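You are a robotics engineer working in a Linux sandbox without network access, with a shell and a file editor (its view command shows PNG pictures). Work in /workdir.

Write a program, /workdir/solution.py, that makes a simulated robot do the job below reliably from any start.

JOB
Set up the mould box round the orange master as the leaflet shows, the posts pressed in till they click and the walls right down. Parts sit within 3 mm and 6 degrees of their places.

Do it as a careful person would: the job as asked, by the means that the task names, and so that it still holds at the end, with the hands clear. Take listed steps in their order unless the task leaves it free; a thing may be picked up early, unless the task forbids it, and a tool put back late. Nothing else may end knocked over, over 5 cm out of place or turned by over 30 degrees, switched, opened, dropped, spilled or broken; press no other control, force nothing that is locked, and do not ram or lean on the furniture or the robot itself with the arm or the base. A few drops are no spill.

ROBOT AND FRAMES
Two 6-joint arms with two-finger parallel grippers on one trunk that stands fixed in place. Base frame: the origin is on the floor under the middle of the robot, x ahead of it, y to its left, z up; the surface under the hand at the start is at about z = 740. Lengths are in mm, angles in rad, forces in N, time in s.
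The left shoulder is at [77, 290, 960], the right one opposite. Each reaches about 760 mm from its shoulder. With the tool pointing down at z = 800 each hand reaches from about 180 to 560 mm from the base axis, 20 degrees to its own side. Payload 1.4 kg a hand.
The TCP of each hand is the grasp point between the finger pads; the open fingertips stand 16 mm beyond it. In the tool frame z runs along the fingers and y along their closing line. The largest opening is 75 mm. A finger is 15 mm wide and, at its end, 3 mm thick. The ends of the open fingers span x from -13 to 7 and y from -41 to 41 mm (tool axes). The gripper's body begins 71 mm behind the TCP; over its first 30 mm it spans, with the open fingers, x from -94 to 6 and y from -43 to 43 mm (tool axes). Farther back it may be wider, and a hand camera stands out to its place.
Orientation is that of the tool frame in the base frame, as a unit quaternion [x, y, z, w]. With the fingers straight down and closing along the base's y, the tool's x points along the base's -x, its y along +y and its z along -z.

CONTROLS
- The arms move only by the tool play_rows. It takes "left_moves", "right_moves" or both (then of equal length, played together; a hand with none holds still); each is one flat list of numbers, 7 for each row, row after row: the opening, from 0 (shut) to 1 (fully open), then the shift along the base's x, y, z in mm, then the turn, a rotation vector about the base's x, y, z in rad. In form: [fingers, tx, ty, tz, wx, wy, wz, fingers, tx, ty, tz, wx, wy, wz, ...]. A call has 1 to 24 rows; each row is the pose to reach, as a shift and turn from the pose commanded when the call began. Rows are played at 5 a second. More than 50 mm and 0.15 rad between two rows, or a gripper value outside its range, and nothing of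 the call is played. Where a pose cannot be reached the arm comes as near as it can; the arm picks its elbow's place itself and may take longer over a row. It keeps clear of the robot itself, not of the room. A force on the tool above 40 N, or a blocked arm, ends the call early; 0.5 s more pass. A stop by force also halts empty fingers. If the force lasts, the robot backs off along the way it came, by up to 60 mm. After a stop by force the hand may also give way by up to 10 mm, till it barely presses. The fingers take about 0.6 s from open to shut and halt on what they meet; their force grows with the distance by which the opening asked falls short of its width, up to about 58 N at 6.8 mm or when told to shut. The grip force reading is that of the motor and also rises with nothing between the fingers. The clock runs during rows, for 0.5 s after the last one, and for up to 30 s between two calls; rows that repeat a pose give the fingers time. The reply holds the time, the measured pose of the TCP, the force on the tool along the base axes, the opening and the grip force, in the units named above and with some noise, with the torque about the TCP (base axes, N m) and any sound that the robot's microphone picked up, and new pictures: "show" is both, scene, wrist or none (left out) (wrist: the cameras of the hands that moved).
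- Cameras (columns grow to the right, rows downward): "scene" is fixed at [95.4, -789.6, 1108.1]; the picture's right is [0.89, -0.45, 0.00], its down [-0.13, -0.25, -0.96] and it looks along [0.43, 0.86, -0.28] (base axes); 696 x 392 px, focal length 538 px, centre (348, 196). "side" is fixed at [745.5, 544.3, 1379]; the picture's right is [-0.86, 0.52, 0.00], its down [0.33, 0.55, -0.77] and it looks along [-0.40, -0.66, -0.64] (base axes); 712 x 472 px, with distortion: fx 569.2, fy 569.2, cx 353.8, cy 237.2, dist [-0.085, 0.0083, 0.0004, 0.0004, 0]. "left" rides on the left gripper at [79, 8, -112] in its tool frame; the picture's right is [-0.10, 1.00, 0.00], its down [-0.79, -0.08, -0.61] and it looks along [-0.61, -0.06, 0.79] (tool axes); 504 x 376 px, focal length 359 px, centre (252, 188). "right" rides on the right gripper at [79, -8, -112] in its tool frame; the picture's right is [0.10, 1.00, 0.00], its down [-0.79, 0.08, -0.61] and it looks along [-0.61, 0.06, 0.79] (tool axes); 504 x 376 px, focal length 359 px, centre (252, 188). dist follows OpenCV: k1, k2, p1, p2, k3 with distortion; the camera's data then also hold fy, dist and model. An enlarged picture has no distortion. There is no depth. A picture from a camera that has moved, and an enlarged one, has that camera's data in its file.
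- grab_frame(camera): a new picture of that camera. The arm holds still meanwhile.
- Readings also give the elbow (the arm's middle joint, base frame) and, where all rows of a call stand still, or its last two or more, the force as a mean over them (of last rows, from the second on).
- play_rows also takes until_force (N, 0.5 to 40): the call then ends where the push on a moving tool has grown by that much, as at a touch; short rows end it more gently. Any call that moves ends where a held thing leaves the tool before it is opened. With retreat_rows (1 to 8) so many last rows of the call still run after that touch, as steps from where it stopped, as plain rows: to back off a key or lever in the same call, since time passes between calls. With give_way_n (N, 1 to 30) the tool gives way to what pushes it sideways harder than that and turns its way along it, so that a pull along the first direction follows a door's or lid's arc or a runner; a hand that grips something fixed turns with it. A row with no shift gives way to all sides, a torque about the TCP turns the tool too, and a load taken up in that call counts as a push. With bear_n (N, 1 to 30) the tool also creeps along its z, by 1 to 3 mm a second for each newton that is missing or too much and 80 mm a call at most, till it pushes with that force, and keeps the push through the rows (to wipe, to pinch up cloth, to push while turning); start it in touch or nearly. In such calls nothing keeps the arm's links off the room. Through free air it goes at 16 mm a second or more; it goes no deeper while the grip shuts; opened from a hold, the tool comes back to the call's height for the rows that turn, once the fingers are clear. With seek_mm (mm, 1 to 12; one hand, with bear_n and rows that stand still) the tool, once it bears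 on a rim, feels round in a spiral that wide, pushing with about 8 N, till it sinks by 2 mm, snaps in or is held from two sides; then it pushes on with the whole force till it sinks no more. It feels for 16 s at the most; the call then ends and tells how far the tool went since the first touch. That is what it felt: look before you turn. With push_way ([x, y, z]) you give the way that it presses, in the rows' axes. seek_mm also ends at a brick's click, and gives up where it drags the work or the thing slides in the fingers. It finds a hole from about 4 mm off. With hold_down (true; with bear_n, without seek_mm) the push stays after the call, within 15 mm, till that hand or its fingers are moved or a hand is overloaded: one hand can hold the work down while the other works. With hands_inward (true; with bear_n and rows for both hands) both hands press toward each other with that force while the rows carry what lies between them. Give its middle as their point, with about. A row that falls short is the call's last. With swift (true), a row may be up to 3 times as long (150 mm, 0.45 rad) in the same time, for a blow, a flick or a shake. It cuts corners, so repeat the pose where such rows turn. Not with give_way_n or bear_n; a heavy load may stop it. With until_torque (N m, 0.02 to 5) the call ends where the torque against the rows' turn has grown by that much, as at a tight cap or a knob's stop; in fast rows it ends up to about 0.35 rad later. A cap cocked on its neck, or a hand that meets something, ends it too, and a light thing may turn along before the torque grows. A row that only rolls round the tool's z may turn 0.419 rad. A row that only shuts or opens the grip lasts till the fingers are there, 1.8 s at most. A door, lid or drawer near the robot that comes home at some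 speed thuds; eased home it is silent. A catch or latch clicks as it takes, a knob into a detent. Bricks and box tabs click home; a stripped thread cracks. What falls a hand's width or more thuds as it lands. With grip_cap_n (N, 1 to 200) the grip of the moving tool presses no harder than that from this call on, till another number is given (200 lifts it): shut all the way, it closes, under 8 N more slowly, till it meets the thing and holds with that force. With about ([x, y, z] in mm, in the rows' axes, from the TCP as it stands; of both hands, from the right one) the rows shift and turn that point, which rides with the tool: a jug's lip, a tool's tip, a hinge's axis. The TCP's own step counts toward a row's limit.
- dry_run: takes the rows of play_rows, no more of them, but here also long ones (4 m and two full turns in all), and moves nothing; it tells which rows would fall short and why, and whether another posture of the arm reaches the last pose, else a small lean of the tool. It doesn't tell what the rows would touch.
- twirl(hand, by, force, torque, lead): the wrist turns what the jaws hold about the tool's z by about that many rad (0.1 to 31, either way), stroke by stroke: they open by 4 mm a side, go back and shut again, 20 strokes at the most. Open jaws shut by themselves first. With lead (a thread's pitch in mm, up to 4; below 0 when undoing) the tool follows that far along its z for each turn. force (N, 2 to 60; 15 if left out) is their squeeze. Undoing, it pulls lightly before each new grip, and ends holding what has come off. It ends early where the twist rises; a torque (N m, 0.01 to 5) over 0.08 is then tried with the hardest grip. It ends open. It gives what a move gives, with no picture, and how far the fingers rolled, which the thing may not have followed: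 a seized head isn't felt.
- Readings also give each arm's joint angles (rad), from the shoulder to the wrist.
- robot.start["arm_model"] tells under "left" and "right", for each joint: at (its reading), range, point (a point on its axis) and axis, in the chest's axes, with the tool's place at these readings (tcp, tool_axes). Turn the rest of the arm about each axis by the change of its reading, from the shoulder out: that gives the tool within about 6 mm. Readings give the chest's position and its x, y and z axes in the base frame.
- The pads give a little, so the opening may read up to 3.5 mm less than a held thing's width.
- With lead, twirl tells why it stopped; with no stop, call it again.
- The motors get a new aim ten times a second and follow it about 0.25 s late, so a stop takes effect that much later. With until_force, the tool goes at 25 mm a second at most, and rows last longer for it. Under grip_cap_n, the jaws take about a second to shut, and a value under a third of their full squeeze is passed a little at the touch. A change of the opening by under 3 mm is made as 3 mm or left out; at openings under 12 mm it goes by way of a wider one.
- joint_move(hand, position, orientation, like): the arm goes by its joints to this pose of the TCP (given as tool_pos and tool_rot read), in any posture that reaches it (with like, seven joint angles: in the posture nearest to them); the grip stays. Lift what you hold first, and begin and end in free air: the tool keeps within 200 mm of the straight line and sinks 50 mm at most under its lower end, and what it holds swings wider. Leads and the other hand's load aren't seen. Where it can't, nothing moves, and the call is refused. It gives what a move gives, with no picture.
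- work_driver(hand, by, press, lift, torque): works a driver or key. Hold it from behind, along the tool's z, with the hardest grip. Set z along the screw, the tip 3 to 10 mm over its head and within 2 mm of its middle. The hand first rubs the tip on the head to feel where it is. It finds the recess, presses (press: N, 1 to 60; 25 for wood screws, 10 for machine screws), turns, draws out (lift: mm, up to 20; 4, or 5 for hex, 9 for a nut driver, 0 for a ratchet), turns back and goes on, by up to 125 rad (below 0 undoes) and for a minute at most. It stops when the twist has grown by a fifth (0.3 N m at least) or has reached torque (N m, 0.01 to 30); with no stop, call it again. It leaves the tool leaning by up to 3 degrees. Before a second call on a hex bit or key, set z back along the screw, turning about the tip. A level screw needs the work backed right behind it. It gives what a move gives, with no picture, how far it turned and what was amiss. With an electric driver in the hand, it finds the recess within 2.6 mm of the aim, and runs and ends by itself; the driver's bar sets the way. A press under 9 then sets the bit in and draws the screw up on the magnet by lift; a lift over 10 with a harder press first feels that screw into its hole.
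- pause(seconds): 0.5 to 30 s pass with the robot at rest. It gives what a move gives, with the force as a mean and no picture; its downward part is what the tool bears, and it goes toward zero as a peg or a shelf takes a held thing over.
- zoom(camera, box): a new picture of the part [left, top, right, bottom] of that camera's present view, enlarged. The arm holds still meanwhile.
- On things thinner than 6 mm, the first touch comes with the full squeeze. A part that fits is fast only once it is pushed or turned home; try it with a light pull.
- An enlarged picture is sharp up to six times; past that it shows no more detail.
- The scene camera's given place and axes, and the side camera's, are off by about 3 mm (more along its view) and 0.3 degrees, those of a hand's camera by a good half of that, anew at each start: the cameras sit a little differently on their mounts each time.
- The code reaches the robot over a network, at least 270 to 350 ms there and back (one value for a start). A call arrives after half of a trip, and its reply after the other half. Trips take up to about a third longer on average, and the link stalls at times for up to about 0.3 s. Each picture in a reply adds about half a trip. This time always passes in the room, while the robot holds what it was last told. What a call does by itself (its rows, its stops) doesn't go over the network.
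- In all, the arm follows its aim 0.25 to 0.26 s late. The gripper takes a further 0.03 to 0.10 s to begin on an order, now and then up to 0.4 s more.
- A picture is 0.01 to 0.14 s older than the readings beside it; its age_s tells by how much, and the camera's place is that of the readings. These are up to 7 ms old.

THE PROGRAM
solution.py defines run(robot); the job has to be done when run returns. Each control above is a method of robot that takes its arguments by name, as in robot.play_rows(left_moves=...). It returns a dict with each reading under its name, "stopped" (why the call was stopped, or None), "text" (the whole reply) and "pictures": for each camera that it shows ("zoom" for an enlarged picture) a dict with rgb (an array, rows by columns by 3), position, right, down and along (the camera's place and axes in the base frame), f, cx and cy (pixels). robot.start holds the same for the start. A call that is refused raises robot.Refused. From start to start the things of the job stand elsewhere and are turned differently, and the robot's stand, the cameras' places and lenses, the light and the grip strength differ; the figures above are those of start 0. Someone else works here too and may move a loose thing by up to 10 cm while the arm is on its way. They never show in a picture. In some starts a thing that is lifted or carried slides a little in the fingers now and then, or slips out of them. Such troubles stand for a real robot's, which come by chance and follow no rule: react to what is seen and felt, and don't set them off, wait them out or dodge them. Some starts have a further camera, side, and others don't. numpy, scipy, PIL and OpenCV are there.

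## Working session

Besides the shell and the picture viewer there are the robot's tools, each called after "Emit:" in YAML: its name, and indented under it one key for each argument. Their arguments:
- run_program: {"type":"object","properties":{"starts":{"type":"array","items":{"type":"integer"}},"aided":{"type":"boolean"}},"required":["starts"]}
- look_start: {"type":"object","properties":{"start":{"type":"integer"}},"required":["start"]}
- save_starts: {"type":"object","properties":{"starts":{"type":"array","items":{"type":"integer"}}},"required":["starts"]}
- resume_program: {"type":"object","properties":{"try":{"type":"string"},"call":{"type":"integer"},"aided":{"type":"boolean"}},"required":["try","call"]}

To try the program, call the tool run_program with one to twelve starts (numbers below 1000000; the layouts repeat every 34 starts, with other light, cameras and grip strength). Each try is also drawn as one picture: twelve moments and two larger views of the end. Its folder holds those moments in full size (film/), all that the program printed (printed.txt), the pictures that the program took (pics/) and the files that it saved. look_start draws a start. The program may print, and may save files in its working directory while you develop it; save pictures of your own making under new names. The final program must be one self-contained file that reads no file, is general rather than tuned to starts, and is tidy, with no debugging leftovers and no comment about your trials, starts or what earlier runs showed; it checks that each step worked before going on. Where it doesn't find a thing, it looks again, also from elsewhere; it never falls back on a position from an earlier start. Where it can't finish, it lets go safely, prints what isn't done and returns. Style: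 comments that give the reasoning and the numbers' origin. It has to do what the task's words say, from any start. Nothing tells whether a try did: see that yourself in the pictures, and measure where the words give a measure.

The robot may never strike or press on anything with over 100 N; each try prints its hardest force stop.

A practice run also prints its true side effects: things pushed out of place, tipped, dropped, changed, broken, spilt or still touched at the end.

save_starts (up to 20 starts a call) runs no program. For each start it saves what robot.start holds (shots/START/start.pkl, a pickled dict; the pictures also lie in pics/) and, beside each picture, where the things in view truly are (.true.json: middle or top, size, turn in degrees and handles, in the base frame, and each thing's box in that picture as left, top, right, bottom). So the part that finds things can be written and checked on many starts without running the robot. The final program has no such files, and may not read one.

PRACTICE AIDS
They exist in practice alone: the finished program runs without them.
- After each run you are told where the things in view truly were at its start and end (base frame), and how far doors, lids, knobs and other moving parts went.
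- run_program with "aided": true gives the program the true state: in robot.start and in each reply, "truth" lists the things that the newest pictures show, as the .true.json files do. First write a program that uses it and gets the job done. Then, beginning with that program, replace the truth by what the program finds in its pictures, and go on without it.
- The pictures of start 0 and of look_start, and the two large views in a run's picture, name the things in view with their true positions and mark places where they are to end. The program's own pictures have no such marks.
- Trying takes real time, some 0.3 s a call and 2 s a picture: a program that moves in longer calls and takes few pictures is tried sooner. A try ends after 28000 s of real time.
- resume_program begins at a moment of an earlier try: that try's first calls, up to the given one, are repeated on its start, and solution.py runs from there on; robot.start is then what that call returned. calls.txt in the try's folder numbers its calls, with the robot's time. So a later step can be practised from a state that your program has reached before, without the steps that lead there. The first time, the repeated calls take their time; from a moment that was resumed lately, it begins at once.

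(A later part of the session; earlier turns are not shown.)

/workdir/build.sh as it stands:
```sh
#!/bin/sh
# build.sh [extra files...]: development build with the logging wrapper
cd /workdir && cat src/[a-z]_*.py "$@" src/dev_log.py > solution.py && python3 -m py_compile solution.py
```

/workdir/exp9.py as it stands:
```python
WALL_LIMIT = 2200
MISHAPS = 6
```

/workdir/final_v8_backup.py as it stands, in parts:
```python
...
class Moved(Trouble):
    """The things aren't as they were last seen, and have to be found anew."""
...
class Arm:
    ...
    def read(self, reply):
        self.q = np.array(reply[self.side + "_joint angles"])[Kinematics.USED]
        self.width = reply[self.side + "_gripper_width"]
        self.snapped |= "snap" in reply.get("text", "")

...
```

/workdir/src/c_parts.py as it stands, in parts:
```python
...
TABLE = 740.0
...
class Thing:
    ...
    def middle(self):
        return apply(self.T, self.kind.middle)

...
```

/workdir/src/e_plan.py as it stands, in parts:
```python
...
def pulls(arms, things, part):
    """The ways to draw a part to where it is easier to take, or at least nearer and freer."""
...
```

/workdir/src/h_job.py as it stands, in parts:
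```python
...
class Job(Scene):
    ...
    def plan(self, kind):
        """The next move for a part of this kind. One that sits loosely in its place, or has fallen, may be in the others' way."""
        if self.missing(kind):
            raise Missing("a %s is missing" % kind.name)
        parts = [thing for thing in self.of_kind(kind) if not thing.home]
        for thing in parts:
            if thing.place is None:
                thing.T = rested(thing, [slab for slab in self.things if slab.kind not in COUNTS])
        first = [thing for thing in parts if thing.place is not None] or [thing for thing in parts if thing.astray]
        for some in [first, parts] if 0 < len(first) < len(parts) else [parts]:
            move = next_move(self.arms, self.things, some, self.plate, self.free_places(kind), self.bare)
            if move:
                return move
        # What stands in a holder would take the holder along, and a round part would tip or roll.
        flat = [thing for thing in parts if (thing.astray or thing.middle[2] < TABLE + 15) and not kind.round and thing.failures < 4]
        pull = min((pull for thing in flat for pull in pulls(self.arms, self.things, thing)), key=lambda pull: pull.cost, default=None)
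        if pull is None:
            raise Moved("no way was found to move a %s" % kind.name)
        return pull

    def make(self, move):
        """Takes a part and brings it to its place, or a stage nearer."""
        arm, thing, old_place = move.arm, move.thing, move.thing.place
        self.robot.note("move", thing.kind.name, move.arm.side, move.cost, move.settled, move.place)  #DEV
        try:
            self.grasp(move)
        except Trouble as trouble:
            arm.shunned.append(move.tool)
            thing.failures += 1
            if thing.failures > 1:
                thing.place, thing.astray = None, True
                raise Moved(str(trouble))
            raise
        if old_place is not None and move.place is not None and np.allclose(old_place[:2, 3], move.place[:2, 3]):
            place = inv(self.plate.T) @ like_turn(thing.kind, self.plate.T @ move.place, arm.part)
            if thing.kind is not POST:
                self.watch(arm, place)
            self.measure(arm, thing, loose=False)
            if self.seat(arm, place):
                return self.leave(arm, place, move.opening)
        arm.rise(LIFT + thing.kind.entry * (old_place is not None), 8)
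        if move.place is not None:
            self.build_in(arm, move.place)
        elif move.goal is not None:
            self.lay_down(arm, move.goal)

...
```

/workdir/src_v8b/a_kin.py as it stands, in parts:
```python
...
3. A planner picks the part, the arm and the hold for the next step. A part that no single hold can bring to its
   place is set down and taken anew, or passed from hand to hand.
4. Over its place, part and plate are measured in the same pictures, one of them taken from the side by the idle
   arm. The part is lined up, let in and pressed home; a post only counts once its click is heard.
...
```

```bash
cd /workdir; cat ed.py; python3 - <<'E'
p='src/h_job.py'; s=open(p).read()
old=s[s.index("        flat = [thing for thing in parts if (thing.astray"):s.index("    def make(self, move):")]
new='''        loose = [thing for thing in parts if (thing.astray or thing.middle[2] < TABLE + 15) and thing.failures < 4]
        ways = [pull for thing in loose if not kind.round for pull in pulls(self.arms, self.things, thing)]
        if not ways:
            raise Moved("no way was found to move a %s" % kind.name)
        return min(ways, key=lambda pull: pull.cost)

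'''
s=s.replace(old,new); open(p,'w').write(s)
p='src/a_kin.py'; s=open(p).read()
s=s.replace("""   place is set down and taken anew, or passed from hand to hand.
""","""   place is set down and taken anew, or passed from hand to hand. One that no hold reaches is first drawn nearer.
""")
open(p,'w').write(s)
E
./final.sh /tmp/final_v9.py; awk 'length>130' /tmp/final_v9.py | head; wc /tmp/final_v9.py; sed -n 222,250p src/c_parts.py; cat exp14.py; cat src/dev_log.py
```

```text
def sub(f,a,b,n=1):
    f='/workdir/src/'+f; s=open(f).read(); assert s.count(a)>=1,(f,a); open(f,'w').write(s.replace(a,b) if n==0 else s.replace(a,b,n))
def cut(f,a,b,new):
    """replace from the start of a up to the start of b"""
    f='/workdir/src/'+f; s=open(f).read(); i=s.index(a); j=s.index(b,i+1) if b else len(s); open(f,'w').write(s[:i]+new+s[j:])
  2675  19112 144918 /tmp/final_v9.py
              for grip in all_round(R, [x, 0, 26], 52, 0.5, range(-45, 46, 15), 8)]
    # One that leans on something is taken by its faces, if need be only 9 mm from an edge.
    grips += [grip for x in (-15, 15) for grip in all_round(LEVEL, [x, 0, 26], 5, -8)]
    return grips + [(hold([x, 0, z], tilt), 5, 6) for x in (9 - half, -20, 20, half - 9) for z in (9, 43)
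                    for tilt in range(-165, 181, 15) if np.cos(tilt * DEG) * (z - 26) > 0 or np.sin(tilt * DEG) * x < -20]


def bridge_grips():
    # Far out and crosswise, it is only reached by a hand that is set askew on it, and that leans outward as well.
    # The fingertips stay 12 mm past its nearest corner: pinched by that corner, it would shoot away.
    grips = [(hold([x, 0, z], tilt, lean * np.sign(skew), skew), round(26 / np.cos(skew * DEG) + 24 * abs(np.tan(skew * DEG))),
              abs(tilt) / 40 + abs(x) / 30 + abs(skew) / 5 + (lean + z - 7) / 3)
             for tilt, z in ((0, 7), (15, 7), (30, 7), (42, 7), (49, 7), (-15, 7), (36, 11.5), (45, 11.5), (53, 11.5))
             for x in (0, -22, 22, -36, 36, -50, 50) for skew in (0, -15, 15, -30, 30, -40, 40, -48, 48)
             if (69 - abs(x)) * np.cos(skew * DEG) - 13 * abs(np.sin(skew * DEG)) > 12
             for lean in ((0, 5, 10) if skew and z > 10 else (0,))]
    # Fallen, it lies on its back or on its side.
    grips += [grip for x in (-45, -22, 22, 45)
              for grip in all_round(LEVEL, [x, 0, 13.5], 26, 2.5, (-60, -30, 120, 150, 165, 180, -165, -150, -120))]
    return grips + [grip for R in (ENDWAYS, ENDWAYS.T) for x in (-30, 30)
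                    for grip in all_round(R, [x, 0, 13.5], 9, 3, range(-45, 46, 15))]


def cup_grips(width, heights):
    """The fingertips pass the axis by 6 mm, so that the pads' faces hold the widest part."""
    return [(hold([1 + 6 * np.sin(tilt * DEG), 0, z], tilt), width, abs(tilt - 10) / 40 + (z - heights[0]) / 8)
            for tilt in (0, 10, 20, 28, 36, 43, 49, 54, 58, 61, -12) for z in heights]


WALL_LIMIT = 2600
MISHAPS = 10
# Drill: lets one white wall, one blue wall and one other part go on purpose, to practise finding and taking them again.
_build = Job.build_in
DRILL = {}
def _drop(arm, how):
    print("DRILL", arm.held.kind.name, how, apply(arm.part, arm.held.kind.middle).round(), len(arm.robot.log))
    arm.robot.note("drill", arm.held.kind.name, how)
    arm.grip(min(arm.width + 8, 75))
    arm.robot.pause(seconds=0.5)
    arm.grip(0.0)
    arm.play([arm.aim] * 2)
def build_in(self, arm, place):
    if not DRILL:
        rng = DRILL["rng"] = np.random.default_rng(int(abs(self.robot.start["left_tool_pos"][0] * 1000 + self.robot.start["right_tool_pos"][1] * 77)) + 5)
        DRILL["todo"] = {(WHITE, rng.integers(1, 3)), (BLUE, rng.integers(1, 3)), [(POST, 2), (MASTER, 1), (BRIDGE, 1), (FUNNEL, 1)][rng.integers(4)]}
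    rng, kind = DRILL["rng"], arm.held.kind
    key = kind, len(self.free_places(kind))
    if key in DRILL["todo"]:
        DRILL["todo"].remove(key)
        arm.rise(rng.uniform(2, 40)); _drop(arm, "lift")
    _build(self, arm, place)
Job.build_in = build_in

# ---------------------------------------------------------------- development only
import pickle, hashlib, time as _time, traceback, signal, threading, os, sys
WALL_LIMIT = globals().get("WALL_LIMIT", 600)
CPU_GAP_LIMIT = 200
def _strip(r):
    out = dict(r)
    out["pictures"] = {c: dict(p, rgb=hashlib.md5(np.ascontiguousarray(p["rgb"]).tobytes()).hexdigest()) for c, p in (r.get("pictures") or {}).items()}
    return out
class Watchdog(BaseException):
    pass
class Logged:
    def __init__(self, robot):
        self.r = robot; self.start = robot.start; self.Refused = robot.Refused
        self.log = [("start", {}, _strip(robot.start))]
        self.notes = []; self.t0 = _time.time(); self.cpu = _time.process_time(); self.wait = {}
    def note(self, *a):
        self.notes.append((len(self.log) - 1,) + a)
    def __getattr__(self, name):
        f = getattr(self.r, name)
        def call(**kw):
            t = _time.time()
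            if t - self.t0 > WALL_LIMIT: raise Watchdog("wall limit")
            try:
                r = f(**kw)
            except self.Refused as e:
                self.log.append((name, kw, {"refused": str(e)})); raise
            finally:
                self.cpu = _time.process_time()
            w = self.wait.setdefault(name, [0, 0.0]); w[0] += 1; w[1] = round(w[1] + _time.time() - t, 1)
            self.log.append((name, kw, _strip(r)))
            return r
        return call
    def save(self):
        pickle.dump({"log": self.log, "notes": self.notes}, open("log.pkl", "wb"))
_run = run
def run(robot):
    global LOG
    L = LOG = Logged(robot)
    t0 = _time.process_time()
    done = threading.Event(); main = threading.main_thread().ident
    def guard():
        while not done.wait(5):
            if _time.process_time() - L.cpu > CPU_GAP_LIMIT or _time.time() - L.t0 > WALL_LIMIT + 90:
                print("WATCHDOG"); traceback.print_stack(sys._current_frames()[main], file=sys.stdout); L.save(); sys.stdout.flush(); os._exit(1)
    threading.Thread(target=guard, daemon=True).start()
    try:
        _run(L)
    except Watchdog as e:
        print("WATCHDOG", e)
    finally:
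        done.set(); L.save()
        print("cpu %.0f s, wall %.0f s, %d calls" % (_time.process_time() - t0, _time.time() - L.t0, len(L.log) - 1), L.wait)
```

```bash
cd /workdir; ./build.sh exp9.py
```

```text
(no output)
```

Emit:
run_program:
  starts: [202,236,270,304,221,255,200,234]

```text
start 202: the program ran to its end; ended at 1231 s after 648 calls; force stops 0; side effects: none; picture: runs/036_start202/film.png
truly, at the start (base frame, mm): mould base plate middle [472.0, 73.0, 752.0], turned -7.0 degrees; fluted master model middle [533.0, 375.0, 756.0], turned -111.0 degrees; long white wall middle [445.0, -184.0, 774.0], turned -64.0 degrees; notched blue wall middle [488.0, -163.0, 774.0], turned -64.0 degrees; long white wall middle [532.0, -142.0, 774.0], turned -64.0 degrees; notched blue wall middle [575.0, -122.0, 774.0], turned -64.0 degrees; yellow bridge bar middle [682.0, 74.0, 749.0], turned -114.0 degrees; red pouring funnel middle [744.0, 330.0, 763.0], turned 121.0 degrees; slotted corner post middle [453.0, 240.0, 750.0], turned -79.0 degrees; slotted corner post middle [537.0, 214.0, 783.0], turned -72.0 degrees; slotted corner post middle [570.0, 280.0, 783.0], turned -72.0 degrees; slotted corner post middle [586.0, 230.0, 783.0], turned -72.0 degrees; small orange stud middle [541.0, -412.0, 760.0], turned -90.0 degrees; large teal stud middle [541.0, -370.0, 760.0], turned -90.0 degrees; small orange stud middle [541.0, -328.0, 760.0], turned -90.0 degrees; stud holder middle [562.0, -370.0, 749.0], turned -90.0 degrees
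truly, at the end (base frame, mm): mould base plate middle [472.0, 73.0, 752.0], turned -7.0 degrees; fluted master model middle [471.0, 73.0, 772.0], turned -118.0 degrees; long white wall middle [476.0, 115.0, 782.0], turned -7.0 degrees; notched blue wall middle [526.0, 67.0, 782.0], turned 83.0 degrees; long white wall middle [467.0, 31.0, 782.0], turned -7.0 degrees; notched blue wall middle [417.0, 80.0, 782.0], turned 83.0 degrees; yellow bridge bar middle [471.0, 74.0, 805.0], turned 173.0 degrees; red pouring funnel middle [471.0, 74.0, 822.0], turned 114.0 degrees; slotted corner post middle [422.0, 121.0, 780.0], turned 84.0 degrees; slotted corner post middle [521.0, 25.0, 780.0], turned -98.0 degrees; slotted corner post middle [531.0, 108.0, 780.0], turned 173.0 degrees; slotted corner post middle [412.0, 37.0, 780.0], turned -97.0 degrees; small orange stud middle [541.0, -412.0, 760.0], turned -90.0 degrees; large teal stud middle [541.0, -370.0, 760.0], turned -90.0 degrees; small orange stud middle [541.0, -328.0, 760.0], turned -90.0 degrees; stud holder middle [562.0, -370.0, 749.0], turned -90.0 degrees
cal 14 1.3 [array([ 0.1, -0.3,  0.3,  1.5,  0.6, -2.2]), array([-0.4,  0.6, -0.4,  3.3, -1.1,  1.6])]
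TROUBLE Trouble the post isn't under the hand 293
TROUBLE Moved the post isn't where it was 304
The mould box is set up.
cpu 164 s, wall 845 s, 648 calls {'play_rows': [330, 377.2], 'joint_move': [27, 11.2], 'grab_frame': [134, 81.8], 'zoom': [157, 100.9]}

start 236: the program ran to its end; ended at 1235 s after 651 calls; force stops 0; side effects: none; picture: runs/036_start236/film.png
truly, at the start (base frame, mm): mould base plate middle [472.0, 73.0, 752.0], turned -7.0 degrees; fluted master model middle [533.0, 375.0, 756.0], turned -111.0 degrees; long white wall middle [445.0, -184.0, 774.0], turned -64.0 degrees; notched blue wall middle [488.0, -163.0, 774.0], turned -64.0 degrees; long white wall middle [532.0, -142.0, 774.0], turned -64.0 degrees; notched blue wall middle [575.0, -121.0, 774.0], turned -64.0 degrees; yellow bridge bar middle [682.0, 75.0, 749.0], turned -114.0 degrees; red pouring funnel middle [744.0, 330.0, 763.0], turned 121.0 degrees; slotted corner post middle [453.0, 240.0, 750.0], turned -79.0 degrees; slotted corner post middle [536.0, 214.0, 783.0], turned -72.0 degrees; slotted corner post middle [570.0, 280.0, 783.0], turned -72.0 degrees; slotted corner post middle [586.0, 230.0, 783.0], turned -72.0 degrees; small orange stud middle [541.0, -412.0, 760.0], turned -90.0 degrees; large teal stud middle [541.0, -370.0, 760.0], turned -90.0 degrees; small orange stud middle [541.0, -328.0, 760.0], turned -90.0 degrees; teal t-shirt middle [471.0, 789.0, 766.0], its own corners (two of the hem, then the upper outer ends) [[489.0, 781.0, 741.0], [455.0, 840.0, 741.0], [433.0, 876.0, 745.0], [537.0, 716.0, 741.0]], the middle of its top edge [470.0, 904.0, 741.0], 24% lying open
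truly, at the end (base frame, mm): mould base plate middle [472.0, 73.0, 752.0], turned -7.0 degrees; fluted master model middle [472.0, 73.0, 772.0], turned -118.0 degrees; long white wall middle [476.0, 115.0, 782.0], turned -7.0 degrees; notched blue wall middle [527.0, 67.0, 782.0], turned -96.0 degrees; long white wall middle [467.0, 32.0, 782.0], turned -6.0 degrees; notched blue wall middle [417.0, 80.0, 782.0], turned 83.0 degrees; yellow bridge bar middle [473.0, 73.0, 805.0], turned 173.0 degrees; red pouring funnel middle [473.0, 73.0, 822.0], turned 114.0 degrees; slotted corner post middle [422.0, 121.0, 780.0], turned 83.0 degrees; slotted corner post middle [531.0, 108.0, 780.0], turned 83.0 degrees; slotted corner post middle [521.0, 25.0, 780.0], turned -99.0 degrees; slotted corner post middle [412.0, 38.0, 780.0], turned -97.0 degrees; small orange stud middle [541.0, -412.0, 760.0], turned -90.0 degrees; large teal stud middle [541.0, -370.0, 760.0], turned -90.0 degrees; small orange stud middle [541.0, -328.0, 760.0], turned -90.0 degrees; stud holder middle [562.0, -370.0, 749.0], turned -90.0 degrees
cal 14 1.7 [array([ 0.2, -0.5,  0.3,  2. ,  0.4, -2.1]), array([-0.5,  0.4, -0.4,  3.4, -1.2,  1.7])]
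The mould box is set up.
cpu 168 s, wall 901 s, 651 calls {'play_rows': [329, 403.2], 'joint_move': [25, 10.5], 'grab_frame': [135, 82.3], 'zoom': [162, 107.2]}

start 270: the program ran to its end; ended at 1158 s after 620 calls; force stops 0; side effects: none; picture: runs/036_start270/film.png
truly, at the start (base frame, mm): mould base plate middle [472.0, 73.0, 752.0], turned -7.0 degrees; fluted master model middle [533.0, 375.0, 756.0], turned -111.0 degrees; long white wall middle [445.0, -184.0, 774.0], turned -64.0 degrees; notched blue wall middle [488.0, -163.0, 774.0], turned -64.0 degrees; long white wall middle [532.0, -142.0, 774.0], turned -64.0 degrees; notched blue wall middle [575.0, -121.0, 774.0], turned -64.0 degrees; yellow bridge bar middle [682.0, 75.0, 749.0], turned -114.0 degrees; red pouring funnel middle [744.0, 330.0, 763.0], turned 121.0 degrees; slotted corner post middle [453.0, 240.0, 750.0], turned -79.0 degrees; slotted corner post middle [536.0, 214.0, 783.0], turned -72.0 degrees; slotted corner post middle [570.0, 280.0, 783.0], turned -72.0 degrees; slotted corner post middle [586.0, 230.0, 783.0], turned -72.0 degrees; post holder middle [553.0, 247.0, 750.0], turned -72.0 degrees; small orange stud middle [541.0, -412.0, 760.0], turned -90.0 degrees; large teal stud middle [541.0, -370.0, 760.0], turned -90.0 degrees; small orange stud middle [541.0, -328.0, 760.0], turned -90.0 degrees
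truly, at the end (base frame, mm): mould base plate middle [472.0, 73.0, 752.0], turned -7.0 degrees; fluted master model middle [472.0, 73.0, 772.0], turned -117.0 degrees; long white wall middle [476.0, 115.0, 782.0], turned -7.0 degrees; notched blue wall middle [526.0, 67.0, 782.0], turned -96.0 degrees; long white wall middle [467.0, 32.0, 782.0], turned -7.0 degrees; notched blue wall middle [417.0, 79.0, 782.0], turned 83.0 degrees; yellow bridge bar middle [471.0, 74.0, 805.0], turned 173.0 degrees; red pouring funnel middle [471.0, 74.0, 822.0], turned 114.0 degrees; slotted corner post middle [422.0, 121.0, 780.0], turned 84.0 degrees; slotted corner post middle [521.0, 25.0, 780.0], turned -98.0 degrees; slotted corner post middle [531.0, 108.0, 780.0], turned 173.0 degrees; slotted corner post middle [412.0, 38.0, 780.0], turned -97.0 degrees; small orange stud middle [541.0, -412.0, 760.0], turned -90.0 degrees; large teal stud middle [541.0, -370.0, 760.0], turned -90.0 degrees; small orange stud middle [541.0, -328.0, 760.0], turned -90.0 degrees; stud holder middle [562.0, -370.0, 749.0], turned -90.0 degrees
cal 14 1.3 [array([ 0.3,  0. , -0.2,  1.7,  0.5, -1.8]), array([-0.4,  0.4, -0.4,  3.4, -1.1,  1.7])]
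The mould box is set up.
cpu 126 s, wall 795 s, 620 calls {'play_rows': [310, 363.3], 'joint_move': [25, 10.8], 'grab_frame': [125, 76.0], 'zoom': [160, 105.4]}

start 304: the program ran to its end; ended at 1083 s after 604 calls; force stops 0; side effects: none; picture: runs/036_start304/film.png
truly, at the start (base frame, mm): mould base plate middle [472.0, 73.0, 752.0], turned -7.0 degrees; fluted master model middle [533.0, 375.0, 756.0], turned -111.0 degrees; long white wall middle [445.0, -184.0, 774.0], turned -64.0 degrees; notched blue wall middle [488.0, -163.0, 774.0], turned -64.0 degrees; long white wall middle [532.0, -142.0, 774.0], turned -64.0 degrees; notched blue wall middle [575.0, -121.0, 774.0], turned -64.0 degrees; yellow bridge bar middle [682.0, 75.0, 749.0], turned -114.0 degrees; red pouring funnel middle [744.0, 330.0, 763.0], turned 121.0 degrees; slotted corner post middle [453.0, 240.0, 750.0], turned -79.0 degrees; slotted corner post middle [536.0, 214.0, 783.0], turned -72.0 degrees; slotted corner post middle [570.0, 280.0, 783.0], turned -72.0 degrees; slotted corner post middle [586.0, 230.0, 783.0], turned -72.0 degrees; small orange stud middle [541.0, -412.0, 760.0], turned -90.0 degrees; large teal stud middle [541.0, -370.0, 760.0], turned -90.0 degrees; small orange stud middle [541.0, -328.0, 760.0], turned -90.0 degrees; stud holder middle [562.0, -370.0, 749.0], turned -90.0 degrees
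truly, at the end (base frame, mm): mould base plate middle [472.0, 73.0, 752.0], turned -7.0 degrees; fluted master model middle [472.0, 73.0, 772.0], turned -117.0 degrees; long white wall middle [476.0, 115.0, 782.0], turned -7.0 degrees; notched blue wall middle [526.0, 66.0, 782.0], turned -96.0 degrees; long white wall middle [466.0, 32.0, 782.0], turned -6.0 degrees; notched blue wall middle [417.0, 79.0, 782.0], turned 84.0 degrees; yellow bridge bar middle [471.0, 73.0, 805.0], turned 174.0 degrees; red pouring funnel middle [472.0, 73.0, 822.0], turned 130.0 degrees; slotted corner post middle [422.0, 121.0, 780.0], turned 83.0 degrees; slotted corner post middle [531.0, 108.0, 780.0], turned 173.0 degrees; slotted corner post middle [521.0, 25.0, 780.0], turned -99.0 degrees; slotted corner post middle [412.0, 38.0, 780.0], turned -97.0 degrees; small orange stud middle [541.0, -412.0, 760.0], turned -90.0 degrees; large teal stud middle [541.0, -370.0, 760.0], turned -90.0 degrees; small orange stud middle [541.0, -328.0, 760.0], turned -90.0 degrees; stud holder middle [562.0, -370.0, 749.0], turned -90.0 degrees
cal 14 1.3 [array([ 0.1, -0.4,  0.1,  1.6,  0.6, -2. ]), array([-0.4,  0.2, -0.2,  3.4, -1.2,  1.5])]
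The mould box is set up.
cpu 130 s, wall 783 s, 604 calls {'play_rows': [300, 353.3], 'joint_move': [25, 10.7], 'grab_frame': [124, 73.7], 'zoom': [155, 100.5]}

start 221: the program ran to its end; ended at 1476 s after 777 calls; force stops 0; side effects: none; picture: runs/036_start221/film.png
truly, at the start (base frame, mm): mould base plate middle [506.0, 110.0, 752.0], turned 180.0 degrees; fluted master model middle [608.0, 243.0, 756.0], turned 160.0 degrees; long white wall middle [391.0, -45.0, 774.0], turned -110.0 degrees; notched blue wall middle [436.0, -62.0, 774.0], turned -110.0 degrees; long white wall middle [481.0, -79.0, 774.0], turned -110.0 degrees; notched blue wall middle [526.0, -95.0, 774.0], turned -110.0 degrees; yellow bridge bar middle [662.0, 43.0, 749.0], turned 82.0 degrees; red pouring funnel middle [687.0, 462.0, 763.0], turned 97.0 degrees; slotted corner post middle [417.0, 337.0, 750.0], turned 17.0 degrees; slotted corner post middle [385.0, 268.0, 750.0], turned 66.0 degrees; slotted corner post middle [495.0, 389.0, 750.0], turned 87.0 degrees; slotted corner post middle [528.0, 264.0, 783.0], turned -90.0 degrees; wall holder middle [459.0, -70.0, 750.0], turned -110.0 degrees; small orange stud middle [491.0, -278.0, 760.0], turned -90.0 degrees; post holder middle [502.0, 290.0, 750.0], turned -90.0 degrees; small orange stud middle [533.0, -278.0, 760.0], turned -90.0 degrees
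truly, at the end (base frame, mm): mould base plate middle [506.0, 110.0, 752.0], turned 180.0 degrees; fluted master model middle [506.0, 110.0, 772.0], turned 160.0 degrees; long white wall middle [506.0, 152.0, 782.0], turned 0.0 degrees; notched blue wall middle [451.0, 110.0, 782.0], turned -90.0 degrees; long white wall middle [505.0, 68.0, 782.0], turned 179.0 degrees; notched blue wall middle [561.0, 109.0, 782.0], turned -90.0 degrees; yellow bridge bar middle [505.0, 110.0, 805.0], turned -1.0 degrees; red pouring funnel middle [506.0, 110.0, 822.0], turned 95.0 degrees; slotted corner post middle [451.0, 153.0, 780.0], turned 89.0 degrees; slotted corner post middle [561.0, 152.0, 780.0], turned 180.0 degrees; slotted corner post middle [451.0, 69.0, 780.0], turned 179.0 degrees; slotted corner post middle [561.0, 68.0, 780.0], turned -90.0 degrees; small orange stud middle [491.0, -362.0, 760.0], turned -90.0 degrees; large teal stud middle [491.0, -320.0, 760.0], turned -90.0 degrees; large teal stud middle [533.0, -362.0, 760.0], turned -90.0 degrees; small orange stud middle [491.0, -278.0, 760.0], turned -90.0 degrees
cal 14 1.1 [array([ 0.1, -0.4, -0.3, -2.2,  0.8,  2.6]), array([ 0.4,  0.2, -0.3, -0.7,  1.7,  3.2])]
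TROUBLE Trouble the bridge can't be set there as it is held 660
The mould box is set up.
cpu 158 s, wall 969 s, 777 calls {'play_rows': [400, 463.7], 'joint_move': [30, 12.6], 'grab_frame': [149, 87.0], 'zoom': [198, 135.4]}

start 255: the program ran to its end; ended at 1606 s after 814 calls; force stops 0; side effects: none; picture: runs/036_start255/film.png
truly, at the start (base frame, mm): mould base plate middle [506.0, 110.0, 752.0], turned 180.0 degrees; fluted master model middle [608.0, 243.0, 756.0], turned 160.0 degrees; long white wall middle [391.0, -45.0, 774.0], turned -110.0 degrees; notched blue wall middle [436.0, -62.0, 774.0], turned -110.0 degrees; long white wall middle [481.0, -79.0, 774.0], turned -110.0 degrees; notched blue wall middle [526.0, -95.0, 774.0], turned -110.0 degrees; yellow bridge bar middle [662.0, 43.0, 749.0], turned 82.0 degrees; red pouring funnel middle [687.0, 462.0, 763.0], turned 97.0 degrees; slotted corner post middle [417.0, 337.0, 750.0], turned 17.0 degrees; slotted corner post middle [385.0, 268.0, 750.0], turned 66.0 degrees; slotted corner post middle [495.0, 389.0, 750.0], turned 87.0 degrees; slotted corner post middle [528.0, 264.0, 783.0], turned -90.0 degrees; small orange stud middle [491.0, -362.0, 760.0], turned -90.0 degrees; large teal stud middle [491.0, -320.0, 760.0], turned -90.0 degrees; post holder middle [502.0, 290.0, 750.0], turned -90.0 degrees; small orange stud middle [491.0, -278.0, 760.0], turned -90.0 degrees
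truly, at the end (base frame, mm): mould base plate middle [506.0, 110.0, 752.0], turned 180.0 degrees; fluted master model middle [506.0, 111.0, 772.0], turned 160.0 degrees; long white wall middle [506.0, 152.0, 782.0], turned -1.0 degrees; notched blue wall middle [451.0, 111.0, 782.0], turned -90.0 degrees; long white wall middle [506.0, 68.0, 782.0], turned 179.0 degrees; notched blue wall middle [561.0, 110.0, 782.0], turned -90.0 degrees; yellow bridge bar middle [505.0, 111.0, 805.0], turned 180.0 degrees; red pouring funnel middle [506.0, 111.0, 822.0], turned 95.0 degrees; slotted corner post middle [451.0, 69.0, 780.0], turned 180.0 degrees; slotted corner post middle [561.0, 152.0, 780.0], turned 180.0 degrees; slotted corner post middle [451.0, 153.0, 780.0], turned 89.0 degrees; slotted corner post middle [561.0, 68.0, 780.0], turned -90.0 degrees; small orange stud middle [491.0, -362.0, 760.0], turned -90.0 degrees; large teal stud middle [491.0, -320.0, 760.0], turned -90.0 degrees; large teal stud middle [533.0, -362.0, 760.0], turned -90.0 degrees; small orange stud middle [491.0, -278.0, 760.0], turned -90.0 degrees
cal 14 1.1 [array([ 0.2, -0.3, -0.5, -2.2,  0.8,  2.9]), array([ 0.5,  0.2, -0.2, -0.7,  1.7,  3.3])]
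TROUBLE Trouble the blue wall wasn't gripped 604
TROUBLE Trouble the blue wall can't be set there as it is held 652
The mould box is set up.
cpu 153 s, wall 1015 s, 814 calls {'play_rows': [423, 501.6], 'joint_move': [30, 13.1], 'grab_frame': [152, 94.1], 'zoom': [209, 141.4]}

start 200: the program ran to its end; ended at 1346 s after 742 calls; force stops 0; side effects: none; picture: runs/036_start200/film.png
truly, at the start (base frame, mm): mould base plate middle [466.0, 34.0, 752.0], turned -7.0 degrees; fluted master model middle [603.0, 137.0, 756.0], turned 164.0 degrees; long white wall middle [496.0, -201.0, 774.0], turned -63.0 degrees; notched blue wall middle [539.0, -180.0, 774.0], turned -63.0 degrees; long white wall middle [582.0, -158.0, 774.0], turned -63.0 degrees; notched blue wall middle [625.0, -137.0, 774.0], turned -63.0 degrees; yellow bridge bar middle [700.0, 199.0, 749.0], turned 88.0 degrees; red pouring funnel middle [604.0, -29.0, 763.0], turned 82.0 degrees; slotted corner post middle [392.0, 281.0, 750.0], turned -71.0 degrees; slotted corner post middle [422.0, 235.0, 750.0], turned 75.0 degrees; slotted corner post middle [502.0, 345.0, 750.0], turned 95.0 degrees; slotted corner post middle [528.0, 214.0, 783.0], turned -90.0 degrees; post holder middle [502.0, 240.0, 750.0], turned -90.0 degrees; small orange stud middle [491.0, -412.0, 760.0], turned -90.0 degrees; large teal stud middle [491.0, -370.0, 760.0], turned -90.0 degrees; small orange stud middle [491.0, -328.0, 760.0], turned -90.0 degrees
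truly, at the end (base frame, mm): mould base plate middle [466.0, 34.0, 752.0], turned -7.0 degrees; fluted master model middle [466.0, 34.0, 772.0], turned 172.0 degrees; long white wall middle [461.0, -8.0, 782.0], turned -7.0 degrees; notched blue wall middle [521.0, 27.0, 782.0], turned 83.0 degrees; long white wall middle [471.0, 75.0, 782.0], turned -7.0 degrees; notched blue wall middle [412.0, 40.0, 782.0], turned 83.0 degrees; yellow bridge bar middle [465.0, 33.0, 805.0], turned 173.0 degrees; red pouring funnel middle [465.0, 32.0, 822.0], turned 45.0 degrees; slotted corner post middle [526.0, 69.0, 780.0], turned 83.0 degrees; slotted corner post middle [407.0, -1.0, 780.0], turned 173.0 degrees; slotted corner post middle [417.0, 82.0, 780.0], turned 83.0 degrees; slotted corner post middle [516.0, -15.0, 780.0], turned -98.0 degrees; small orange stud middle [491.0, -412.0, 760.0], turned -90.0 degrees; large teal stud middle [491.0, -370.0, 760.0], turned -90.0 degrees; small orange stud middle [491.0, -328.0, 760.0], turned -90.0 degrees; stud holder middle [512.0, -370.0, 749.0], turned -90.0 degrees
cal 14 1.0 [array([ 0.1,  0.3, -0.1,  2.5, -0.2, -2.6]), array([ 0.1, -0.1, -0. ,  2.2,  0.9, -2.8])]
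TROUBLE Trouble the bridge can't be set there as it is held 624
TROUBLE Stopped the right arm stopped: a row was out of reach 647
The mould box is set up.
cpu 135 s, wall 878 s, 742 calls {'play_rows': [363, 410.0], 'joint_move': [32, 11.6], 'grab_frame': [134, 77.9], 'zoom': [213, 133.0]}

start 234: the program ran to its end; ended at 1424 s after 748 calls; force stops 0; side effects: none; picture: runs/036_start234/film.png
truly, at the start (base frame, mm): mould base plate middle [466.0, 34.0, 752.0], turned -7.0 degrees; fluted master model middle [603.0, 137.0, 756.0], turned 164.0 degrees; long white wall middle [496.0, -201.0, 774.0], turned -63.0 degrees; notched blue wall middle [539.0, -180.0, 774.0], turned -63.0 degrees; long white wall middle [582.0, -158.0, 774.0], turned -63.0 degrees; notched blue wall middle [625.0, -137.0, 774.0], turned -63.0 degrees; yellow bridge bar middle [700.0, 199.0, 749.0], turned 88.0 degrees; red pouring funnel middle [604.0, -29.0, 763.0], turned 82.0 degrees; slotted corner post middle [392.0, 281.0, 750.0], turned -71.0 degrees; slotted corner post middle [422.0, 235.0, 750.0], turned 75.0 degrees; slotted corner post middle [502.0, 345.0, 750.0], turned 95.0 degrees; slotted corner post middle [528.0, 214.0, 783.0], turned -90.0 degrees; post holder middle [502.0, 240.0, 750.0], turned -90.0 degrees; small orange stud middle [491.0, -412.0, 760.0], turned -90.0 degrees; large teal stud middle [491.0, -370.0, 760.0], turned -90.0 degrees; small orange stud middle [491.0, -328.0, 760.0], turned -90.0 degrees
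truly, at the end (base frame, mm): mould base plate middle [466.0, 34.0, 752.0], turned -7.0 degrees; fluted master model middle [466.0, 34.0, 772.0], turned 172.0 degrees; long white wall middle [461.0, -8.0, 782.0], turned -7.0 degrees; notched blue wall middle [412.0, 40.0, 782.0], turned 83.0 degrees; long white wall middle [471.0, 75.0, 782.0], turned -7.0 degrees; notched blue wall middle [521.0, 27.0, 782.0], turned 83.0 degrees; yellow bridge bar middle [466.0, 33.0, 805.0], turned 173.0 degrees; red pouring funnel middle [465.0, 33.0, 822.0], turned 45.0 degrees; slotted corner post middle [526.0, 69.0, 780.0], turned 83.0 degrees; slotted corner post middle [417.0, 82.0, 780.0], turned 173.0 degrees; slotted corner post middle [407.0, -1.0, 780.0], turned 173.0 degrees; slotted corner post middle [516.0, -15.0, 780.0], turned -98.0 degrees; small orange stud middle [491.0, -412.0, 760.0], turned -90.0 degrees; large teal stud middle [491.0, -370.0, 760.0], turned -90.0 degrees; small orange stud middle [491.0, -328.0, 760.0], turned -90.0 degrees; stud holder middle [512.0, -370.0, 749.0], turned -90.0 degrees
cal 14 1.1 [array([-0.2,  0.1,  0.1,  2.4, -0.1, -2.7]), array([ 0.1, -0.2, -0.1,  2.1,  0.6, -3.1])]
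TROUBLE Trouble the post isn't under the hand 302
TROUBLE Moved the post isn't where it was 380
TROUBLE Moved the post isn't where it was 396
The mould box is set up.
cpu 203 s, wall 968 s, 748 calls {'play_rows': [365, 410.1], 'joint_move': [31, 12.6], 'grab_frame': [143, 83.2], 'zoom': [209, 132.6]}
```

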